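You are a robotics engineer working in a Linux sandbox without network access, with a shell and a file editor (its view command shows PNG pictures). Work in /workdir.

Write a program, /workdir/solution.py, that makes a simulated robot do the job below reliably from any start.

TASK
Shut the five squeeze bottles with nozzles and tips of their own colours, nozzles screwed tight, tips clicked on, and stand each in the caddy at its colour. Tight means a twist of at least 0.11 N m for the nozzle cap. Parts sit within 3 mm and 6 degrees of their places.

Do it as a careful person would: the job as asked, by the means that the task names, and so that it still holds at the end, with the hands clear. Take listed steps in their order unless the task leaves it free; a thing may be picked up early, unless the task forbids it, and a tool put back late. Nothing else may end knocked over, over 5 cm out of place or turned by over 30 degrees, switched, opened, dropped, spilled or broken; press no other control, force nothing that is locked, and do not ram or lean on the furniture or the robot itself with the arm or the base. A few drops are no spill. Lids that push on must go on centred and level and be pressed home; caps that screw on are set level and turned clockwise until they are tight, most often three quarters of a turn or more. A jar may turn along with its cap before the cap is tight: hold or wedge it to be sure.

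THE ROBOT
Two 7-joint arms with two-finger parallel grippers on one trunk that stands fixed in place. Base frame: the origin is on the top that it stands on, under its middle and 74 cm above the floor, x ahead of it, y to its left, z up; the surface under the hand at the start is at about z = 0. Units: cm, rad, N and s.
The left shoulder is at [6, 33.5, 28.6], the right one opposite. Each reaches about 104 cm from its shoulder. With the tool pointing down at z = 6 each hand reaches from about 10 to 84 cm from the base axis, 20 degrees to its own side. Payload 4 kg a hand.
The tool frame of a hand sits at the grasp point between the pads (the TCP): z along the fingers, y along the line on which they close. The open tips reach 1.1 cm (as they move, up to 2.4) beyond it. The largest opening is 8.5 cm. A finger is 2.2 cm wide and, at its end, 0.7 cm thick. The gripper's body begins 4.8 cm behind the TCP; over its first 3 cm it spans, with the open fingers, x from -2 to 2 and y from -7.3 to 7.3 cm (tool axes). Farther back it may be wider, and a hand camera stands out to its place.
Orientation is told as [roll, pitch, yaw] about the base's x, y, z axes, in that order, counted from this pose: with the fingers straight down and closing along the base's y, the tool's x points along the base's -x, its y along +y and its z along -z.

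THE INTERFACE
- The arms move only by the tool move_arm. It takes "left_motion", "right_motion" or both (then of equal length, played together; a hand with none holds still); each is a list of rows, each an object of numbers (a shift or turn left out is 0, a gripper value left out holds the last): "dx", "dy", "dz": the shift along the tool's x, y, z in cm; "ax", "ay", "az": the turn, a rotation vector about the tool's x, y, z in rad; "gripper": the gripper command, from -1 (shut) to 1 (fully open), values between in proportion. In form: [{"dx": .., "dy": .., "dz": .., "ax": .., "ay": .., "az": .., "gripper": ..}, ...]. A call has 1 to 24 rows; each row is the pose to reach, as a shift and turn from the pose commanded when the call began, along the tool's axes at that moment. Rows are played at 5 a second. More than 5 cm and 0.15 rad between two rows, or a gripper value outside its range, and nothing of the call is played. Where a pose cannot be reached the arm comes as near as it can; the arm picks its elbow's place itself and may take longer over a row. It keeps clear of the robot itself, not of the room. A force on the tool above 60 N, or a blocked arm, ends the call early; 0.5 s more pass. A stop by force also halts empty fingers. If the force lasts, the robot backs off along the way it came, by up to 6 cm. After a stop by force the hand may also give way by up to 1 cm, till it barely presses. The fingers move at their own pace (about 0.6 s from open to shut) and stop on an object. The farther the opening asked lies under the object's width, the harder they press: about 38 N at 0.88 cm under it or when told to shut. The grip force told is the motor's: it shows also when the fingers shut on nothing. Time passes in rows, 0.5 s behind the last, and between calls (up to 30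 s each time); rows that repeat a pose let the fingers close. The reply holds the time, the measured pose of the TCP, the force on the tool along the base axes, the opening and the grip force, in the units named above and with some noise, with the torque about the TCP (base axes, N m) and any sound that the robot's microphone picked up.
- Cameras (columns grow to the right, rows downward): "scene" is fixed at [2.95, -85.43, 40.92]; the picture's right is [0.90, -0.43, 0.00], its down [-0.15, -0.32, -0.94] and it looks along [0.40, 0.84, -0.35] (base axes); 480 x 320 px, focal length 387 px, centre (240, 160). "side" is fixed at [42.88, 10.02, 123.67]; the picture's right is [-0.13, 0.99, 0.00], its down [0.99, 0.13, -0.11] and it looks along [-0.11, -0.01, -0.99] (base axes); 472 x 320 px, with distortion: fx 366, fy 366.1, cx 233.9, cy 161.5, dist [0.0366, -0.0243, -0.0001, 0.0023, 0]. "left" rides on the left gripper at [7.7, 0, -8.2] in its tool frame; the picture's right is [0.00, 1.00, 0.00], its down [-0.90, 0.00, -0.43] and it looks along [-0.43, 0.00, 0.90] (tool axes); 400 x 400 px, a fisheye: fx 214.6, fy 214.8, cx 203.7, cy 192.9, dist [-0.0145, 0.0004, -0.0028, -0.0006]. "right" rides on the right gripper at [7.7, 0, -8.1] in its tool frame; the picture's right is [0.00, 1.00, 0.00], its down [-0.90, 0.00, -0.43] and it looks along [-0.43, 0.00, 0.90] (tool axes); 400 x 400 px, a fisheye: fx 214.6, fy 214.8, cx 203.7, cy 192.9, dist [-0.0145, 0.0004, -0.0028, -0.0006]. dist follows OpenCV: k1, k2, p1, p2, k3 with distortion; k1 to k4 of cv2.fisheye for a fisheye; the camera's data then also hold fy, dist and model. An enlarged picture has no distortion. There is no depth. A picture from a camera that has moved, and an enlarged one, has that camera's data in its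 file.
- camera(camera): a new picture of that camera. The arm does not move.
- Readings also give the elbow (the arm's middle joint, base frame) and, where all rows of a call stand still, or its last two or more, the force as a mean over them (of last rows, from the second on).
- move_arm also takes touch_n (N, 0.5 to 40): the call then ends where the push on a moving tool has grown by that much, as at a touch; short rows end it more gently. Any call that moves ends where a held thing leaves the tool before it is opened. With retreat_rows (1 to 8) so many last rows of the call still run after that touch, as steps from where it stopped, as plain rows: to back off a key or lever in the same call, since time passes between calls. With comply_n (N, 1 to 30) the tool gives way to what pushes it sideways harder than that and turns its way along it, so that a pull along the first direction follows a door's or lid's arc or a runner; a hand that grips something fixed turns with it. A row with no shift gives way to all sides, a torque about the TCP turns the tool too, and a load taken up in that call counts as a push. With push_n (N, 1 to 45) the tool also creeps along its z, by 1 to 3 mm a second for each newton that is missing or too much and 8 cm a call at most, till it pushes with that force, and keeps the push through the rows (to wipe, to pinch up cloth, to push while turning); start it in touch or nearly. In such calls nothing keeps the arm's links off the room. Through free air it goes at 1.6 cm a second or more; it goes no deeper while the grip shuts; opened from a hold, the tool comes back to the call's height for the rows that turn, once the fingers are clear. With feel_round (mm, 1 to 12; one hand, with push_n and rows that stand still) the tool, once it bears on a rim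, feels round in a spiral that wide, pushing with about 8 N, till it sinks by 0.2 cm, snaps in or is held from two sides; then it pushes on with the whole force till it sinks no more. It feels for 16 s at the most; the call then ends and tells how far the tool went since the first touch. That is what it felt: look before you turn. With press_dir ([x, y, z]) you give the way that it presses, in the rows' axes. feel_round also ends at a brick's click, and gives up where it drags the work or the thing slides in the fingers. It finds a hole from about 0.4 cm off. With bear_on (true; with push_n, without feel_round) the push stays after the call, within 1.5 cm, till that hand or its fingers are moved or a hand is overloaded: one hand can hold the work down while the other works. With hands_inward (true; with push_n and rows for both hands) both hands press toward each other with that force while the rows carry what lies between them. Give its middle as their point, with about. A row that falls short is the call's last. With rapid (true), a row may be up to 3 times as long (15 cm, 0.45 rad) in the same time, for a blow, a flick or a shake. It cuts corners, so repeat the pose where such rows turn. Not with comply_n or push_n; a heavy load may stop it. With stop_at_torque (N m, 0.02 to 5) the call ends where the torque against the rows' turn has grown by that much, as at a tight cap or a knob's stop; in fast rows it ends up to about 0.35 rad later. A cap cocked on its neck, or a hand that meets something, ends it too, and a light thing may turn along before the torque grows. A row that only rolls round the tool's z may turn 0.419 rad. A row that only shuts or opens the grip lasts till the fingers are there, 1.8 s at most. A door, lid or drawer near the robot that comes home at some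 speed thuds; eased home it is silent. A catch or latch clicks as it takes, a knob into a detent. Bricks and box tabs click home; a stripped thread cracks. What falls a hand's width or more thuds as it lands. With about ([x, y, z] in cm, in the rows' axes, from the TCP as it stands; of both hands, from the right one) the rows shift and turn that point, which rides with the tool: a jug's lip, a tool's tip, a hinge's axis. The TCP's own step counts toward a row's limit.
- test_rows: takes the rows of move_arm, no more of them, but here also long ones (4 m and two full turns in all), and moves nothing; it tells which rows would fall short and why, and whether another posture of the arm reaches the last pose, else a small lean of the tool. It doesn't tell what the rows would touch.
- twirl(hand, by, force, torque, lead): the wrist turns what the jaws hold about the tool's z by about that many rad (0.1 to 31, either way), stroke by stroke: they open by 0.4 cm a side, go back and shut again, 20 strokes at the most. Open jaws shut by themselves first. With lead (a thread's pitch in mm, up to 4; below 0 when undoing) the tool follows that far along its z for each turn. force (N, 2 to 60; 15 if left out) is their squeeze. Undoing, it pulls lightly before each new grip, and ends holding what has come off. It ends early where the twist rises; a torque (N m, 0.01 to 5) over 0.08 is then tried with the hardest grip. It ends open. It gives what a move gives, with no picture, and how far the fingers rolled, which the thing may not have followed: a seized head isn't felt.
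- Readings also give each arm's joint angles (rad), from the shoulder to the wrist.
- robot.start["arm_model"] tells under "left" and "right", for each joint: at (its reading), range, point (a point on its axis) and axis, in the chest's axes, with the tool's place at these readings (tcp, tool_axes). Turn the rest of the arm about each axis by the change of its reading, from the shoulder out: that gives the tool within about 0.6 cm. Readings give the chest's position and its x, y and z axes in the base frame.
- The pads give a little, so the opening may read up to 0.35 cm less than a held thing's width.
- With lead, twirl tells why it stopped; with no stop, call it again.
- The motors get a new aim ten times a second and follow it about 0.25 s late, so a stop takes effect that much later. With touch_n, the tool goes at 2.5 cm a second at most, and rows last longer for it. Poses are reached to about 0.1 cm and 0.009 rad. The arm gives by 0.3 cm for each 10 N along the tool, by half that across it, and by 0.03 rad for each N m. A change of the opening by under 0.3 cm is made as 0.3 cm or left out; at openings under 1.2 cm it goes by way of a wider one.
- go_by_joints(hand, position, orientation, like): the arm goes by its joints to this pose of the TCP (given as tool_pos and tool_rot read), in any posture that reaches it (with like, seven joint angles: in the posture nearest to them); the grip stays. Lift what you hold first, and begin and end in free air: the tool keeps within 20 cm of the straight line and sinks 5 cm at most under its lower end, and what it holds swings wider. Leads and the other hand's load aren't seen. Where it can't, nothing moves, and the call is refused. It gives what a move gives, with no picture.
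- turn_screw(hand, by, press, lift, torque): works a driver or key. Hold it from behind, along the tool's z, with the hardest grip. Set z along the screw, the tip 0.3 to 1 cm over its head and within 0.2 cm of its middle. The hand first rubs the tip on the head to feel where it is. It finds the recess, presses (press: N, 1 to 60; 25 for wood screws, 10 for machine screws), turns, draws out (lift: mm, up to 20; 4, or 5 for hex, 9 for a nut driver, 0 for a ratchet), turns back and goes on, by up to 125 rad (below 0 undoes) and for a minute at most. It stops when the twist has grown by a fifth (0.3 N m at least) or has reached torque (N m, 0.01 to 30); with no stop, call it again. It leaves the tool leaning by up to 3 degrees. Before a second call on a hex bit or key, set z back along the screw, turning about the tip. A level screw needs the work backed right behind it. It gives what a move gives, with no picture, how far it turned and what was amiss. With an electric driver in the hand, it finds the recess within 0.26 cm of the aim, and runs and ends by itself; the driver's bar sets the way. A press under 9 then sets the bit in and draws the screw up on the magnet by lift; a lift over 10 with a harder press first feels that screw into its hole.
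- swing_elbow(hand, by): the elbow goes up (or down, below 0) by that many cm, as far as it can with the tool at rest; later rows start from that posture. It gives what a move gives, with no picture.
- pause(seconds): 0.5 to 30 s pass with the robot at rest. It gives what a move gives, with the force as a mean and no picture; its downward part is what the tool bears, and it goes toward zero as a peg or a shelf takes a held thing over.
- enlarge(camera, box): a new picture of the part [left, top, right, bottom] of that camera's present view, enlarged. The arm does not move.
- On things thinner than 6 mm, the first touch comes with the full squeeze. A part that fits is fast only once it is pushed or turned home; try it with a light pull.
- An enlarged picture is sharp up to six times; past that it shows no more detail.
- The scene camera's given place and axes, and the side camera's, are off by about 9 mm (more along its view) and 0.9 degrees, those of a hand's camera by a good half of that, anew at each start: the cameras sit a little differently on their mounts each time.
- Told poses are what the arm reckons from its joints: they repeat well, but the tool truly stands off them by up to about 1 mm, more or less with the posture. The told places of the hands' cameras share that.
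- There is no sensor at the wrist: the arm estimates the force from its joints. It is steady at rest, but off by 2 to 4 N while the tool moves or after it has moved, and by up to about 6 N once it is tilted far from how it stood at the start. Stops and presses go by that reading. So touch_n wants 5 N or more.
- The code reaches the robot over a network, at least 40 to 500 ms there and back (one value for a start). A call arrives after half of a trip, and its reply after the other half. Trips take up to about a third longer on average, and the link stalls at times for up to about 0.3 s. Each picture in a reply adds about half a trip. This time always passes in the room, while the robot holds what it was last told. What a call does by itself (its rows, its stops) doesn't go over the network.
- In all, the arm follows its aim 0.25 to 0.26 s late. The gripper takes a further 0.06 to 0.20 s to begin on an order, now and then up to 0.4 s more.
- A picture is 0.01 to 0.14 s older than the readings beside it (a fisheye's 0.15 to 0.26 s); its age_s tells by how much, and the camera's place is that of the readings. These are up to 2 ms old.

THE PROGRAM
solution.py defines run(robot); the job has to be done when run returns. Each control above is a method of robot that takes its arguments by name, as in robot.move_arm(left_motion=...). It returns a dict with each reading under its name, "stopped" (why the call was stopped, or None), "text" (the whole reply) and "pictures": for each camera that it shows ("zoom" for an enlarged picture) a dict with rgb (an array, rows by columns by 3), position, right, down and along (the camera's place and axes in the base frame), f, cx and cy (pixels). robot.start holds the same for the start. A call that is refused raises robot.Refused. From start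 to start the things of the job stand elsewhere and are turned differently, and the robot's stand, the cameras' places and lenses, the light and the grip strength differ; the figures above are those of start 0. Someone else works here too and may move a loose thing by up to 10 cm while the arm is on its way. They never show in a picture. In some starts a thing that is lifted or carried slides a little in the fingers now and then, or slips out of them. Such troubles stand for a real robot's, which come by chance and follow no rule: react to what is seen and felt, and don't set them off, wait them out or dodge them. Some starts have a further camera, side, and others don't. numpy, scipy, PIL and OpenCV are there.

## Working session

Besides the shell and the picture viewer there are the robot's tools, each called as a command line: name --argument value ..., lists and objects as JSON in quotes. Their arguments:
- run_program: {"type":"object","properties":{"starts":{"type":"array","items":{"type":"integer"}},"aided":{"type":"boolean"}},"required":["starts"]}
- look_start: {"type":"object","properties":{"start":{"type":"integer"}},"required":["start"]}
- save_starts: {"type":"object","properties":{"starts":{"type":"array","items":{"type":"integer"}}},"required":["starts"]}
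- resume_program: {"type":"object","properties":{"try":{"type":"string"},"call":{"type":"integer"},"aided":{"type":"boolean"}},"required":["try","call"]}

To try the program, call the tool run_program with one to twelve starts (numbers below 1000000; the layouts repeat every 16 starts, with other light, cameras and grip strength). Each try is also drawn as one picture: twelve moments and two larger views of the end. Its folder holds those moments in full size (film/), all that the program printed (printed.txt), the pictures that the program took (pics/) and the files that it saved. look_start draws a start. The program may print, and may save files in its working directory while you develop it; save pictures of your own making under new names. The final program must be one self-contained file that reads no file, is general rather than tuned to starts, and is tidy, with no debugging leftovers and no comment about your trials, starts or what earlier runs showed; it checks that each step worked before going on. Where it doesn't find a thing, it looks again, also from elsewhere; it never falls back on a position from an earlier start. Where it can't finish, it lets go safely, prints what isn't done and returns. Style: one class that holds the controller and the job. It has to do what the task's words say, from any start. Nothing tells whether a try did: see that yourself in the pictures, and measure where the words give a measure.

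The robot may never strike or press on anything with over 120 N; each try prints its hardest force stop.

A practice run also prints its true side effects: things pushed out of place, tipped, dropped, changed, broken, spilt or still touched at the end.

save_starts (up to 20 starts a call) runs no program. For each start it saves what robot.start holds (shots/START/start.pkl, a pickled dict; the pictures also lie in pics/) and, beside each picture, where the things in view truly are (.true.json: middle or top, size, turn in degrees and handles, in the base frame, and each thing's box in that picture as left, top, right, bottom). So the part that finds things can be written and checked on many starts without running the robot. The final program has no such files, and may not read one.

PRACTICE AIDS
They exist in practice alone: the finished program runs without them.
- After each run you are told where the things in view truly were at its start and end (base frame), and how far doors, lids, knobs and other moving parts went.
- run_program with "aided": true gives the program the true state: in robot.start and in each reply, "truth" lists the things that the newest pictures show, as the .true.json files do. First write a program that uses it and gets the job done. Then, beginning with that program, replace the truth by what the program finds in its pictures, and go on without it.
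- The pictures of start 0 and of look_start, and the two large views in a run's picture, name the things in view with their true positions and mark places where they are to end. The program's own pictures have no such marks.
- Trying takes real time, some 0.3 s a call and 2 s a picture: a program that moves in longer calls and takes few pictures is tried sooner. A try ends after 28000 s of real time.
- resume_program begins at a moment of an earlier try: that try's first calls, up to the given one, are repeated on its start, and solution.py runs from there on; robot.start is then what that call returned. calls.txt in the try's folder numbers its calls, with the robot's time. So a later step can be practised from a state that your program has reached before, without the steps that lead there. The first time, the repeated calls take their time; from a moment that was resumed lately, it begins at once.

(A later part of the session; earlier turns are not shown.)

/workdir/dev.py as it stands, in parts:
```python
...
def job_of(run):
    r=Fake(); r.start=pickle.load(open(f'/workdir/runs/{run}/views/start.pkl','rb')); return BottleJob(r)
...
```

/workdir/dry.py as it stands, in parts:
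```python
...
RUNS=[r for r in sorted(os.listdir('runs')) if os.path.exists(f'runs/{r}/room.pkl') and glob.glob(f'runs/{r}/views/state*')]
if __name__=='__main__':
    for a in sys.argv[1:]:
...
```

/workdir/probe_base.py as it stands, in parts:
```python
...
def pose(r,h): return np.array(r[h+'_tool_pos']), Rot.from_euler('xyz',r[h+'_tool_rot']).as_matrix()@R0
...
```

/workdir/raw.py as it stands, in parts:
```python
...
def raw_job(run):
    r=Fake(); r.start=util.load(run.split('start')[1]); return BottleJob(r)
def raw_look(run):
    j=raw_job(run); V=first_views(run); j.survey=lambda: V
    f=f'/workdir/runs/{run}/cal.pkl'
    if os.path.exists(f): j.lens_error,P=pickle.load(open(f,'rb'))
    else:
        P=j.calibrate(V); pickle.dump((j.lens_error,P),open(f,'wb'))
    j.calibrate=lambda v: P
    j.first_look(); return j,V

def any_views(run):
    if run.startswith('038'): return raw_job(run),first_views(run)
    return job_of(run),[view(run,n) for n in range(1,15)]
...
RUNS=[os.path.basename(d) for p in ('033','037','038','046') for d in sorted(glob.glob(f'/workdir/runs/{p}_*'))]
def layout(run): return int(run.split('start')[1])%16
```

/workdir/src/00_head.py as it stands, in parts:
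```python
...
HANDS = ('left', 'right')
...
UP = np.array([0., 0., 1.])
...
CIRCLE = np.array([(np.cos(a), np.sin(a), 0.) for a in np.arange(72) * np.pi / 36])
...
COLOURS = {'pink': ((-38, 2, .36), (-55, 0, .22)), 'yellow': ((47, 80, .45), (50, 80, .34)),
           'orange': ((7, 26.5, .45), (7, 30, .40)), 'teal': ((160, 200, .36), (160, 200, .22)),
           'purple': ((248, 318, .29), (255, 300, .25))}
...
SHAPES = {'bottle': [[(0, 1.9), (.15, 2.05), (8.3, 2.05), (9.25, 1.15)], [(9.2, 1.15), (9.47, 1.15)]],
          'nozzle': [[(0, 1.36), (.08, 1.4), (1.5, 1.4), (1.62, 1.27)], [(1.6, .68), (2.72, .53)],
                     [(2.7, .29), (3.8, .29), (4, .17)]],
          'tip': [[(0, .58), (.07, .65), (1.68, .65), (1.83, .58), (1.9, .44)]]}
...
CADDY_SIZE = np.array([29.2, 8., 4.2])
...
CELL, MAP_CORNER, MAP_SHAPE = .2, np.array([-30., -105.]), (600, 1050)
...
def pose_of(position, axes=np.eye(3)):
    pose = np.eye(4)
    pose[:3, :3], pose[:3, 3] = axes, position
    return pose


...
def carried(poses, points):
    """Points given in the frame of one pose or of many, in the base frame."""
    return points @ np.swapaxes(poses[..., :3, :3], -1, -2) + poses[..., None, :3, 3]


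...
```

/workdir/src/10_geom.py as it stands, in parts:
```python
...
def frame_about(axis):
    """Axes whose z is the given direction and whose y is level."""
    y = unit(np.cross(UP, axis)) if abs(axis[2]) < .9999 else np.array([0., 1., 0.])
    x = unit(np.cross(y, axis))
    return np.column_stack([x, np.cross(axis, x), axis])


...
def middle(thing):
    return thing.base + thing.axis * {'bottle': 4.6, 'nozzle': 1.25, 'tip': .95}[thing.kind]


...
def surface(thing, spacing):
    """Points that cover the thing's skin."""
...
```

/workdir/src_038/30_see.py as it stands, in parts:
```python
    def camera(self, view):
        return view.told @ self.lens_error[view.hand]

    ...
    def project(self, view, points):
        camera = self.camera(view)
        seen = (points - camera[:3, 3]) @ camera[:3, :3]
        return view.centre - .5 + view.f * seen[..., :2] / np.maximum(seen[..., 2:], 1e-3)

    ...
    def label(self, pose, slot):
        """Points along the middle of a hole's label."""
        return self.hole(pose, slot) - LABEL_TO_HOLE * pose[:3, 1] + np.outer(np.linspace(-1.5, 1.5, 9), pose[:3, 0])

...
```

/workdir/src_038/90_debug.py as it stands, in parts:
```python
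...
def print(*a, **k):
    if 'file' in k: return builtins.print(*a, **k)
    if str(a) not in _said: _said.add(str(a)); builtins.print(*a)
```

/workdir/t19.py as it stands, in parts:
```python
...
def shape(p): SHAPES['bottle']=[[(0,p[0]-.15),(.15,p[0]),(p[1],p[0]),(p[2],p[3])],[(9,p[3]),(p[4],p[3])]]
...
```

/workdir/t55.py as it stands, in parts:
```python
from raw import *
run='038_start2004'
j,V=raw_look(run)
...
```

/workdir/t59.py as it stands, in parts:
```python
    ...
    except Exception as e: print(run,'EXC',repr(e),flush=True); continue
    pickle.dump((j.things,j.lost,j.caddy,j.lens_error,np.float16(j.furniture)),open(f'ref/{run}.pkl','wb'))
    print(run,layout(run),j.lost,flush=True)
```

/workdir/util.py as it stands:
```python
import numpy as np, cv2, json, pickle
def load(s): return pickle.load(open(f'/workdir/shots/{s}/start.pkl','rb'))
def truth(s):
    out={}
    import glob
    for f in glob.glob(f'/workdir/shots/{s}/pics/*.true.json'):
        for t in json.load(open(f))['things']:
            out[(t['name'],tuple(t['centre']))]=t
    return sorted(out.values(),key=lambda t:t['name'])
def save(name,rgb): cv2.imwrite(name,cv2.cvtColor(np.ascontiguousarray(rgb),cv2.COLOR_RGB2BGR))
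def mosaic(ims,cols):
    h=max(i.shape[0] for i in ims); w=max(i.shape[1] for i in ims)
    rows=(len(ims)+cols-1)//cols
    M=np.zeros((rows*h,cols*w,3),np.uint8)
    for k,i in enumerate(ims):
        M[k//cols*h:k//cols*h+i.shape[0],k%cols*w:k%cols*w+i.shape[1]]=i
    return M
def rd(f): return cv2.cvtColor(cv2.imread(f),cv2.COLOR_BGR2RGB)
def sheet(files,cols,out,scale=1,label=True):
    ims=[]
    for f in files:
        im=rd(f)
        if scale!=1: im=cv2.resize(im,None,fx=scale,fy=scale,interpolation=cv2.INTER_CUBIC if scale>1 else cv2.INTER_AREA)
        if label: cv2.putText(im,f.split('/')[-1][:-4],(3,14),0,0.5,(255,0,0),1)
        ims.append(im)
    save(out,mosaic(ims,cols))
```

```bash
cd /workdir; cat > t60.py <<'EOF'
from raw import *
# labelled pixels
NAMES=list(COLOURS)+['caddy','board','rest']
out=[]
rng=np.random.default_rng(0)
for run in RUNS[int(sys.argv[1])::2]:
    j,V=any_views(run)
    src=run
    if run in('038_start2004','046_start3073'):
        j.lens_error=pickle.load(open(f'runs/{run}/cal.pkl','rb'))[0]
        src=[r for r in RUNS if layout(r)==layout(run) and r!=run][0]
        things,lost,caddy,_,furn=pickle.load(open(f'ref/{src}.pkl','rb'))
        if '2004' in run: things.pop(('bottle','teal'))
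    else: things,lost,caddy,j.lens_error,furn=pickle.load(open(f'ref/{run}.pkl','rb'))
    for vi,v in enumerate(V):
        lab=np.full(v.rgb.shape[:2],7,np.uint8)
        eye=j.camera(v)[:3,3]; along=j.camera(v)[:3,2]
        def fill(P,val,grow=0):
            if ((P-eye)@along).min()<3: return
            h=cv2.convexHull(np.clip(j.project(v,P),-3000,3000).astype(np.int32)); cv2.fillConvexPoly(lab,h,val)
            if grow: cv2.polylines(lab,[h],True,255,grow)
        m=np.uint8((furn>.5)&(furn<2.1))
        for c in cv2.findContours(m,cv2.RETR_EXTERNAL,cv2.CHAIN_APPROX_SIMPLE)[0]:
            if cv2.contourArea(c)>5000: fill(np.c_[MAP_CORNER+CELL*c[:,0,::-1],np.full(len(c),.9)],6,5)
        m=np.uint8((furn>2.5)&(furn<30)&(furn!=14.5))
        for c in cv2.findContours(m,cv2.RETR_EXTERNAL,cv2.CHAIN_APPROX_SIMPLE)[0]:
            P=np.c_[MAP_CORNER+CELL*c[:,0,::-1],furn[c[:,0,1],c[:,0,0]]]; P=np.r_[P,P*[1,1,0]+[-2,0,0]]; P=P[(P-eye)@along>3]
            if len(P)>3: fill(P,255,15)
        fill(carried(caddy.pose,np.array(list(itertools.product((-.5,.5),(-.5,.5),(0,1))))*CADDY_SIZE),5,5)
        for k,c in enumerate(COLOURS):
            P=j.label(caddy.pose,caddy.slots[c]); y=caddy.pose[:3,1]; x=caddy.pose[:3,0]
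            fill(np.r_[P+y+x,P-y-x,P+y-x,P-y+x],255); fill(np.r_[P+.3*y,P-.3*y],8+k)
        for t in sorted(things.values(),key=lambda t:-np.linalg.norm(middle(t)-eye)):
            if t.kind=='bottle': fill(surface(t,.5),255,7)
            piece=SHAPES[t.kind]
            for p in piece[::-1]: fill(carried(pose_of(t.base,frame_about(t.axis)),np.concatenate([r*CIRCLE+h*UP for h,r in p])),255,7)
            P=carried(pose_of(t.base,frame_about(t.axis)),np.concatenate([r*CIRCLE+h*UP for h,r in piece[0]]))
            fill(P,list(COLOURS).index(t.colour)+(16 if t.kind=='bottle' else 0),3)
        lab[490:,:260]=255; lab[490:,580:]=255; lab[740:]=255
        if vi==0 and run.endswith(('2011','3073')): save(f'v/lab{run[-4:]}.png',np.hstack([v.rgb,cv2.applyColorMap(lab*11,cv2.COLORMAP_JET)]))
        sm=cv2.GaussianBlur(v.rgb.astype(np.float32),(0,0),.7)
        for val in np.unique(lab):
            if val==255: continue
            px=sm[lab==val]; px=px[rng.permutation(len(px))[:400 if val not in(5,6,7) else 2000]]
            out.append((run,v.hand,vi,int(val),np.float16(px)))
pickle.dump(out,open(f'px{sys.argv[1]}.pkl','wb'))
EOF
export OMP_NUM_THREADS=1 OPENBLAS_NUM_THREADS=1; python t60.py 0 > o1 2>&1 & python t60.py 1 > o2 2>&1; wait; cat o1 o2; python -c "
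import matplotlib; print(matplotlib.__version__)"; python -c "import sklearn"; python - <<'EOF'
from util import *
save('/workdir/v/a.png',cv2.resize(np.vstack([rd('/workdir/v/lab2011.png'),rd('/workdir/v/lab3073.png')]),None,fx=.7,fy=.7,interpolation=cv2.INTER_AREA))
EOF
```

```text
Traceback (most recent call last):
  File "<string>", line 2, in <module>
    import matplotlib; print(matplotlib.__version__)
    ^^^^^^^^^^^^^^^^^
ModuleNotFoundError: No module named 'matplotlib'
Traceback (most recent call last):
  File "<string>", line 1, in <module>
    import sklearn
ModuleNotFoundError: No module named 'sklearn'
```

View /workdir/v/a.png

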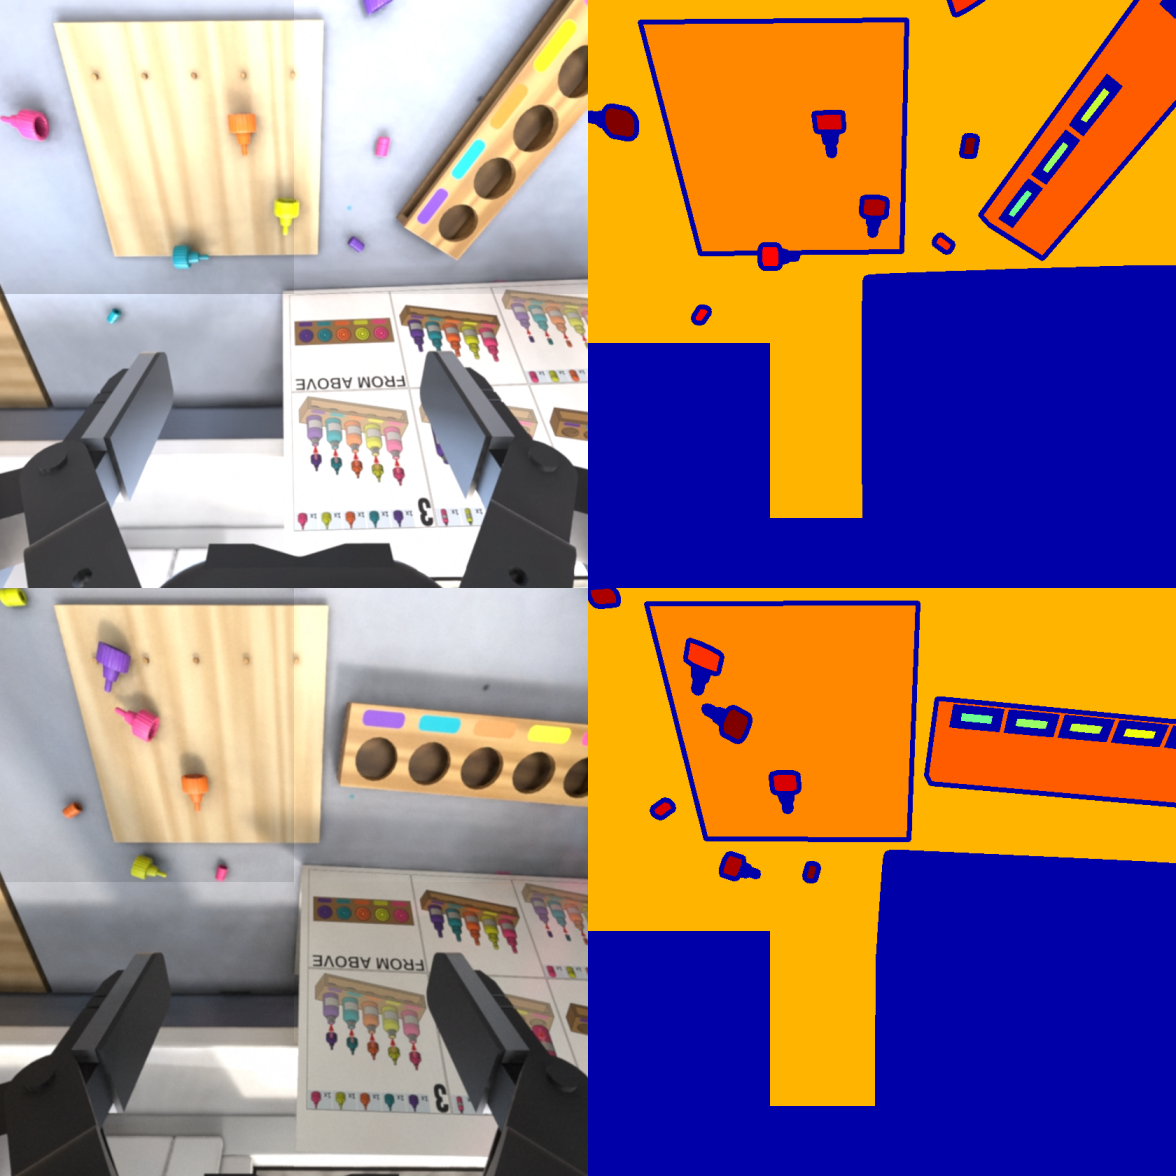

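```bash
cd /workdir; cat > px.py <<'EOF'
from raw import *
D=pickle.load(open('px0.pkl','rb'))+pickle.load(open('px1.pkl','rb'))
def cast(rgb):
    p=rgb.reshape(-1,3).astype(np.float32)+1
    lo,hi=p.min(1),p.max(1)
    p=p[(lo>60)&(hi<245)&(lo>.7*hi)]
    c=np.median(p/p[:,1:2],0); return c
CAST={}
for run in RUNS:
    j,V=any_views(run) if 0 else (raw_job(run) if run.startswith('038') else job_of(run),None)
    for h in HANDS: CAST[run,h]=cast(j.fisheye[h]['rgb'])
def hsv(p): return cv2.cvtColor(np.float32(p)[None]/255,cv2.COLOR_RGB2HSV)[0]
EOF
cat > t61.py <<'EOF'
from px import *
C=np.array(list(CAST.values())); print(C.mean(0),C.std(0),C.min(0),C.max(0))
mean=C.mean(0)
COL=[(255,0,150),(200,200,0),(255,110,0),(0,170,170),(130,0,255),(120,70,20),(0,160,0),(120,120,120)]
panels=[]
for wb,regime in ((0,0),(1,0),(0,1),(0,2)):
    im=np.full((420,1440,3),255,np.uint8); H=np.zeros((8,420,1440))
    for run,h,vi,val,px in D:
        px=np.float32(px); n=(px>247).sum(1); px=px[(np.minimum(n,2)==regime)&(px.max(1)>30)]
        if not len(px): continue
        if wb: px=px/(CAST[run,h]/mean)
        x=hsv(px); k=val%8
        np.add.at(H[k],((400-x[:,1]*400).astype(int),(((x[:,0]+90)%360)*4).astype(int).clip(0,1439)),1)
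    Hs=np.array([cv2.GaussianBlur(a,(0,0),1.5)/a.sum() if a.sum() else a for a in H]); best=Hs.argmax(0); a=np.clip(np.log10(Hs.max(0)/1e-6+1e-9)/2,0,1)[...,None]
    im=np.uint8(255*(1-a)+a*np.array(COL)[best])
    for hue in range(-90,270,15):
        x=(hue+90)*4; cv2.line(im,(x,0),(x,400),(220,220,220),1); cv2.putText(im,str(hue),(x-10,415),0,.4,(0,0,0))
    for s in np.arange(0,1.01,.1): cv2.line(im,(0,int(400-400*s)),(1440,int(400-400*s)),(220,220,220),1)
    for k,(c,lim) in enumerate(COLOURS.items()):
        lo,hi,s=lim[regime>0]
        for sh in (0,-360): cv2.rectangle(im,(int((lo+sh+90)*4),0),(int((hi+sh+90)*4),int(400-400*s)),(0,0,0),1)
    panels.append(im)
save('v/a.png',np.vstack(panels))
EOF
python t61.py
```

```text
[1.   1.   1.02] [0.03 0.   0.03] [0.89 1.   0.94] [1.08 1.   1.11]
```

View /workdir/v/a.png

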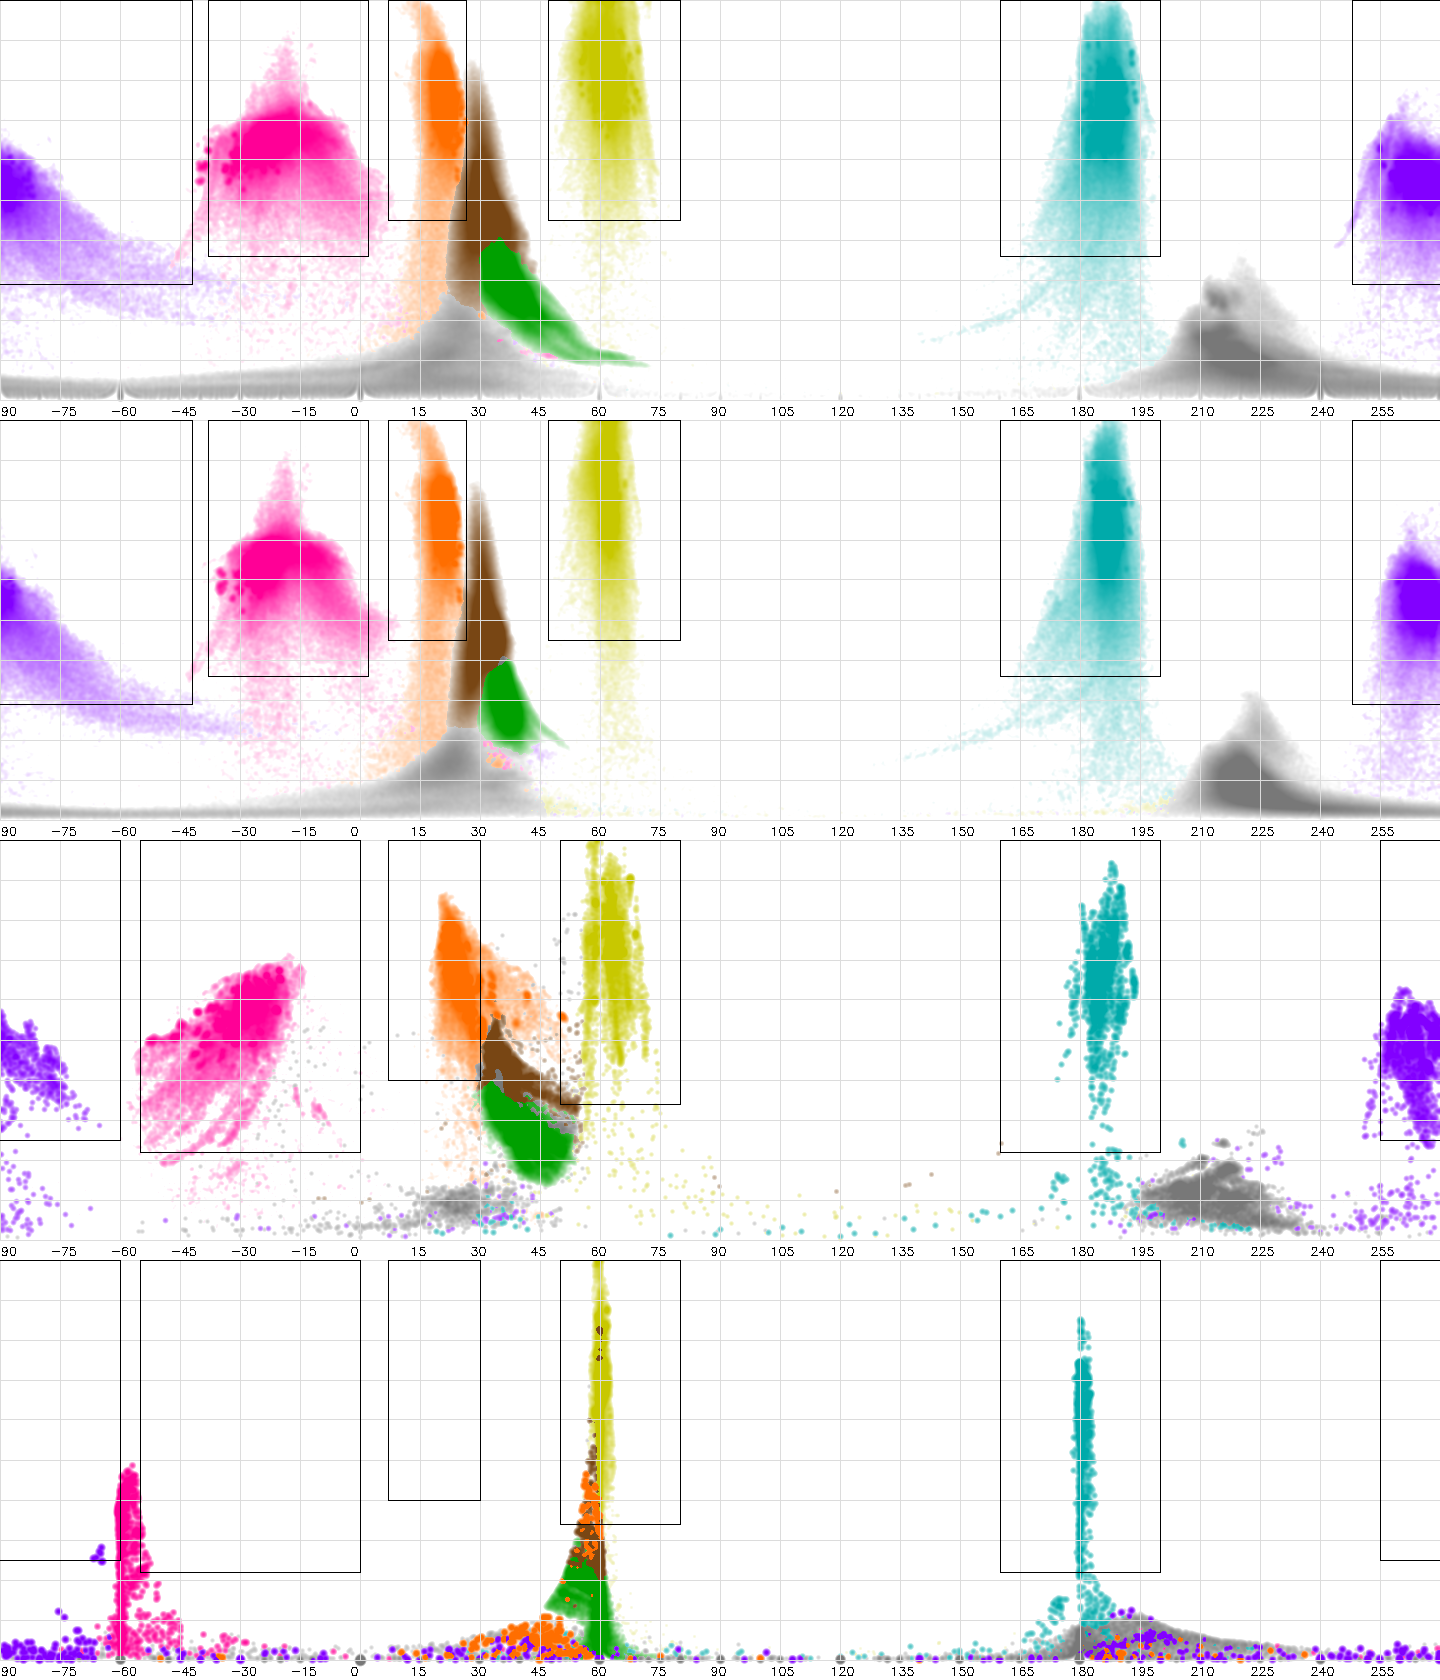

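```bash
cd /workdir; cat > t62.py <<'EOF'
from px import *
from collections import defaultdict
OLD={'pink':([(-38,.36),(2,.36)],[(-55,.22),(0,.22)]),'yellow':([(47,.45),(80,.45)],[(50,.34),(80,.34)]),'orange':([(7,.45),(26.5,.45)],[(7,.4),(30,.4)]),'teal':([(160,.36),(200,.36)],[(160,.22),(200,.22)]),'purple':([(248,.29),(318,.29)],[(255,.25),(300,.25)])}
NEW={'pink':([(-52,.45),(-42,.34),(4,.36)],[(-63,.18),(0,.22)]),
 'yellow':([(47,.45),(82,.45)],[(54,.5),(58,.4),(62,.3),(82,.3)]),
 'orange':([(7,.45),(23,.45),(26.5,.56),(28,.8)],[(7,.4),(29,.4),(33,.56),(40,.52),(53,.42)]),
 'teal':([(160,.36),(202,.36)],[(160,.22),(200,.22)]),
 'purple':([(244,.36),(250,.29),(308,.29)],[(250,.25),(297,.22)])}
mean=np.array([1,1,1.02])
def classify(px,L,gain):
    burnt=px.max(1)>247
    x=hsv(np.where(px>247,px,np.minimum(px/gain,255)) if 0 else np.where(burnt[:,None],px,px/gain)); out=[]
    for c,lims in L.items():
        m=[x[:,1]>np.interp((x[:,0]-l[0][0])%360+l[0][0],*np.transpose(l),right=2) for l in lims]
        out.append(np.where(burnt,m[1],m[0])&(px.max(1)>25))
    return np.array(out)
def report(L,wb):
    R=defaultdict(list); F=defaultdict(list)
    for run,h,vi,val,px in D:
        px=np.float32(px); m=classify(px,L,CAST[run,h]/mean if wb else 1)
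        if val in(5,6,7):
            for k,c in enumerate(L): F[c,val,run,h].append(m[k])
        elif val<16 and len(px)>30: R[list(L)[val%8],val//8,run,h].append(m[val%8].mean())
    for c in L:
        for kind in (0,1):
            r=sorted((np.mean(v),k[2][-4:]+k[3][0]) for k,v in R.items() if k[:2]==(c,kind) and len(v)>2)
            print(f'{c:7s}',('part ','label')[kind],'mean %.3f'%np.mean([a for a,_ in r]),' '.join(f'{b}:{a:.2f}' for a,b in r[:5]),end=' | FP ')
            val=(6,5)[kind]; f=sorted(((np.concatenate(v).mean(),k[2][-4:]+k[3][0]) for k,v in F.items() if k[:2]==(c,val)),reverse=True)
            print(('board','caddy')[kind],' '.join(f'{b}:{a:.3f}' for a,b in f[:3]))
if __name__=='__main__':
    for L,wb in ((OLD,0),(NEW,0),(NEW,1)): report(L,wb); print()
EOF
python t62.py
```

```text
pink    part  mean 0.981 2011r:0.62 3082r:0.87 art9r:0.89 2004r:0.90 3006r:0.92 | FP board 3064l:0.000 rt44r:0.000 rt44l:0.000
pink    label mean 0.982 3056l:0.16 rt30l:0.99 2000l:1.00 2001l:1.00 2002l:1.00 | FP caddy rt30l:0.000 rt10l:0.000 2004l:0.000
yellow  part  mean 0.990 art8r:0.85 2004r:0.94 rt14r:0.94 3073r:0.94 art4l:0.95 | FP board rt44r:0.000 rt44l:0.000 rt41r:0.000
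yellow  label mean 1.000 rt30l:1.00 2000l:1.00 2001l:1.00 2002l:1.00 2003l:1.00 | FP caddy 2011r:0.095 2011l:0.024 rt30l:0.000
orange  part  mean 0.964 2011r:0.33 3006r:0.63 3081l:0.67 rt22r:0.85 3073r:0.88 | FP board rt28l:0.003 rt13l:0.003 3031l:0.001
orange  label mean 0.951 3040l:0.50 3073l:0.52 rt17l:0.57 rt14l:0.65 3044l:0.67 | FP caddy rt13l:0.248 rt25r:0.196 rt16r:0.159
teal    part  mean 0.995 3006r:0.97 rt30l:0.97 2006l:0.98 rt30r:0.98 art7r:0.99 | FP board 2004l:0.000 rt28l:0.000 2004r:0.000
teal    label mean 0.999 rt30l:0.96 rt10l:0.99 2000l:1.00 2001l:1.00 2002l:1.00 | FP caddy 2004l:0.032 art4r:0.000 rt30l:0.000
purple  part  mean 0.990 2004r:0.88 art8r:0.91 rt22r:0.93 art0l:0.94 2010r:0.95 | FP board rt44r:0.000 rt44l:0.000 rt41r:0.000
purple  label mean 0.992 art8r:0.76 3040r:0.93 3006r:0.97 rt10l:0.99 3073r:0.99 | FP caddy 3073r:0.000 rt30l:0.000 rt44r:0.000

pink    part  mean 0.991 art9r:0.89 2011r:0.90 3085r:0.96 2005l:0.96 3082r:0.96 | FP board 3064l:0.000 rt44r:0.000 rt44l:0.000
pink    label mean 1.000 rt30l:0.99 2000l:1.00 2001l:1.00 2002l:1.00 2003l:1.00 | FP caddy rt30l:0.000 rt10l:0.000 2004l:0.000
yellow  part  mean 0.989 art8r:0.85 rt14r:0.93 2004r:0.94 3073r:0.94 art4l:0.95 | FP board rt44r:0.000 rt44l:0.000 rt41r:0.000
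yellow  label mean 1.000 rt30l:1.00 2000l:1.00 2001l:1.00 2002l:1.00 2003l:1.00 | FP caddy 2011r:0.076 2011l:0.024 rt30l:0.000
orange  part  mean 0.979 3081l:0.67 3006r:0.88 rt22r:0.89 2011r:0.90 3073r:0.90 | FP board rt28l:0.002 rt16l:0.000 3064l:0.000
orange  label mean 0.994 2000l:0.75 rt30l:0.97 3073l:0.99 2001l:1.00 2002l:1.00 | FP caddy rt13l:0.177 rt16r:0.110 rt25r:0.094
teal    part  mean 0.995 3006r:0.97 rt30l:0.97 2006l:0.98 rt30r:0.98 art7r:0.99 | FP board 2004l:0.000 rt28l:0.000 2004r:0.000
teal    label mean 0.999 rt30l:0.96 rt10l:0.99 2000l:1.00 2001l:1.00 2002l:1.00 | FP caddy 2004l:0.032 art4r:0.000 rt30l:0.000
purple  part  mean 0.991 rt22r:0.90 art8r:0.91 art0l:0.93 2010r:0.95 rt10l:0.96 | FP board rt44r:0.000 rt44l:0.000 rt41r:0.000
purple  label mean 0.992 art8r:0.76 3040r:0.93 3006r:0.97 rt10l:0.99 3073r:0.99 | FP caddy 3073r:0.000 rt30l:0.000 rt44r:0.000

pink    part  mean 0.991 art9r:0.89 2011r:0.90 2005l:0.95 3085r:0.96 rt13r:0.96 | FP board 3064l:0.000 rt44r:0.000 rt44l:0.000
pink    label mean 1.000 rt30l:0.99 2000l:1.00 2001l:1.00 2002l:1.00 2003l:1.00 | FP caddy rt30l:0.000 rt10l:0.000 2004l:0.000
yellow  part  mean 0.990 art8r:0.85 rt14r:0.93 3073r:0.94 art4l:0.94 2004r:0.94 | FP board 3082l:0.000 rt44r:0.000 rt44l:0.000
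yellow  label mean 1.000 rt30l:1.00 2000l:1.00 2001l:1.00 2002l:1.00 2003l:1.00 | FP caddy 2011r:0.076 2011l:0.024 rt30l:0.000
orange  part  mean 0.981 3081l:0.67 3006r:0.88 rt22r:0.89 2011r:0.90 3073r:0.90 | FP board rt28l:0.002 3064l:0.001 rt16l:0.000
orange  label mean 0.994 2000l:0.75 rt30l:0.97 3073l:0.99 2001l:1.00 2002l:1.00 | FP caddy 3056r:0.044 rt16r:0.027 2006r:0.021
teal    part  mean 0.995 3006r:0.97 rt30l:0.97 2006l:0.98 rt30r:0.99 rt31r:0.99 | FP board 2004l:0.000 rt28l:0.000 2004r:0.000
teal    label mean 0.999 rt30l:0.96 rt10l:0.99 2000l:1.00 2001l:1.00 2002l:1.00 | FP caddy 2004l:0.031 art4r:0.000 rt30l:0.000
purple  part  mean 0.991 art8r:0.91 rt22r:0.93 art0l:0.93 2010r:0.95 rt10l:0.97 | FP board rt44r:0.000 rt44l:0.000 rt41r:0.000
purple  label mean 0.992 art8r:0.75 3040r:0.93 3006r:0.98 rt10l:0.99 3073r:0.99 | FP caddy 3073r:0.000 rt30l:0.000 rt44r:0.000
```

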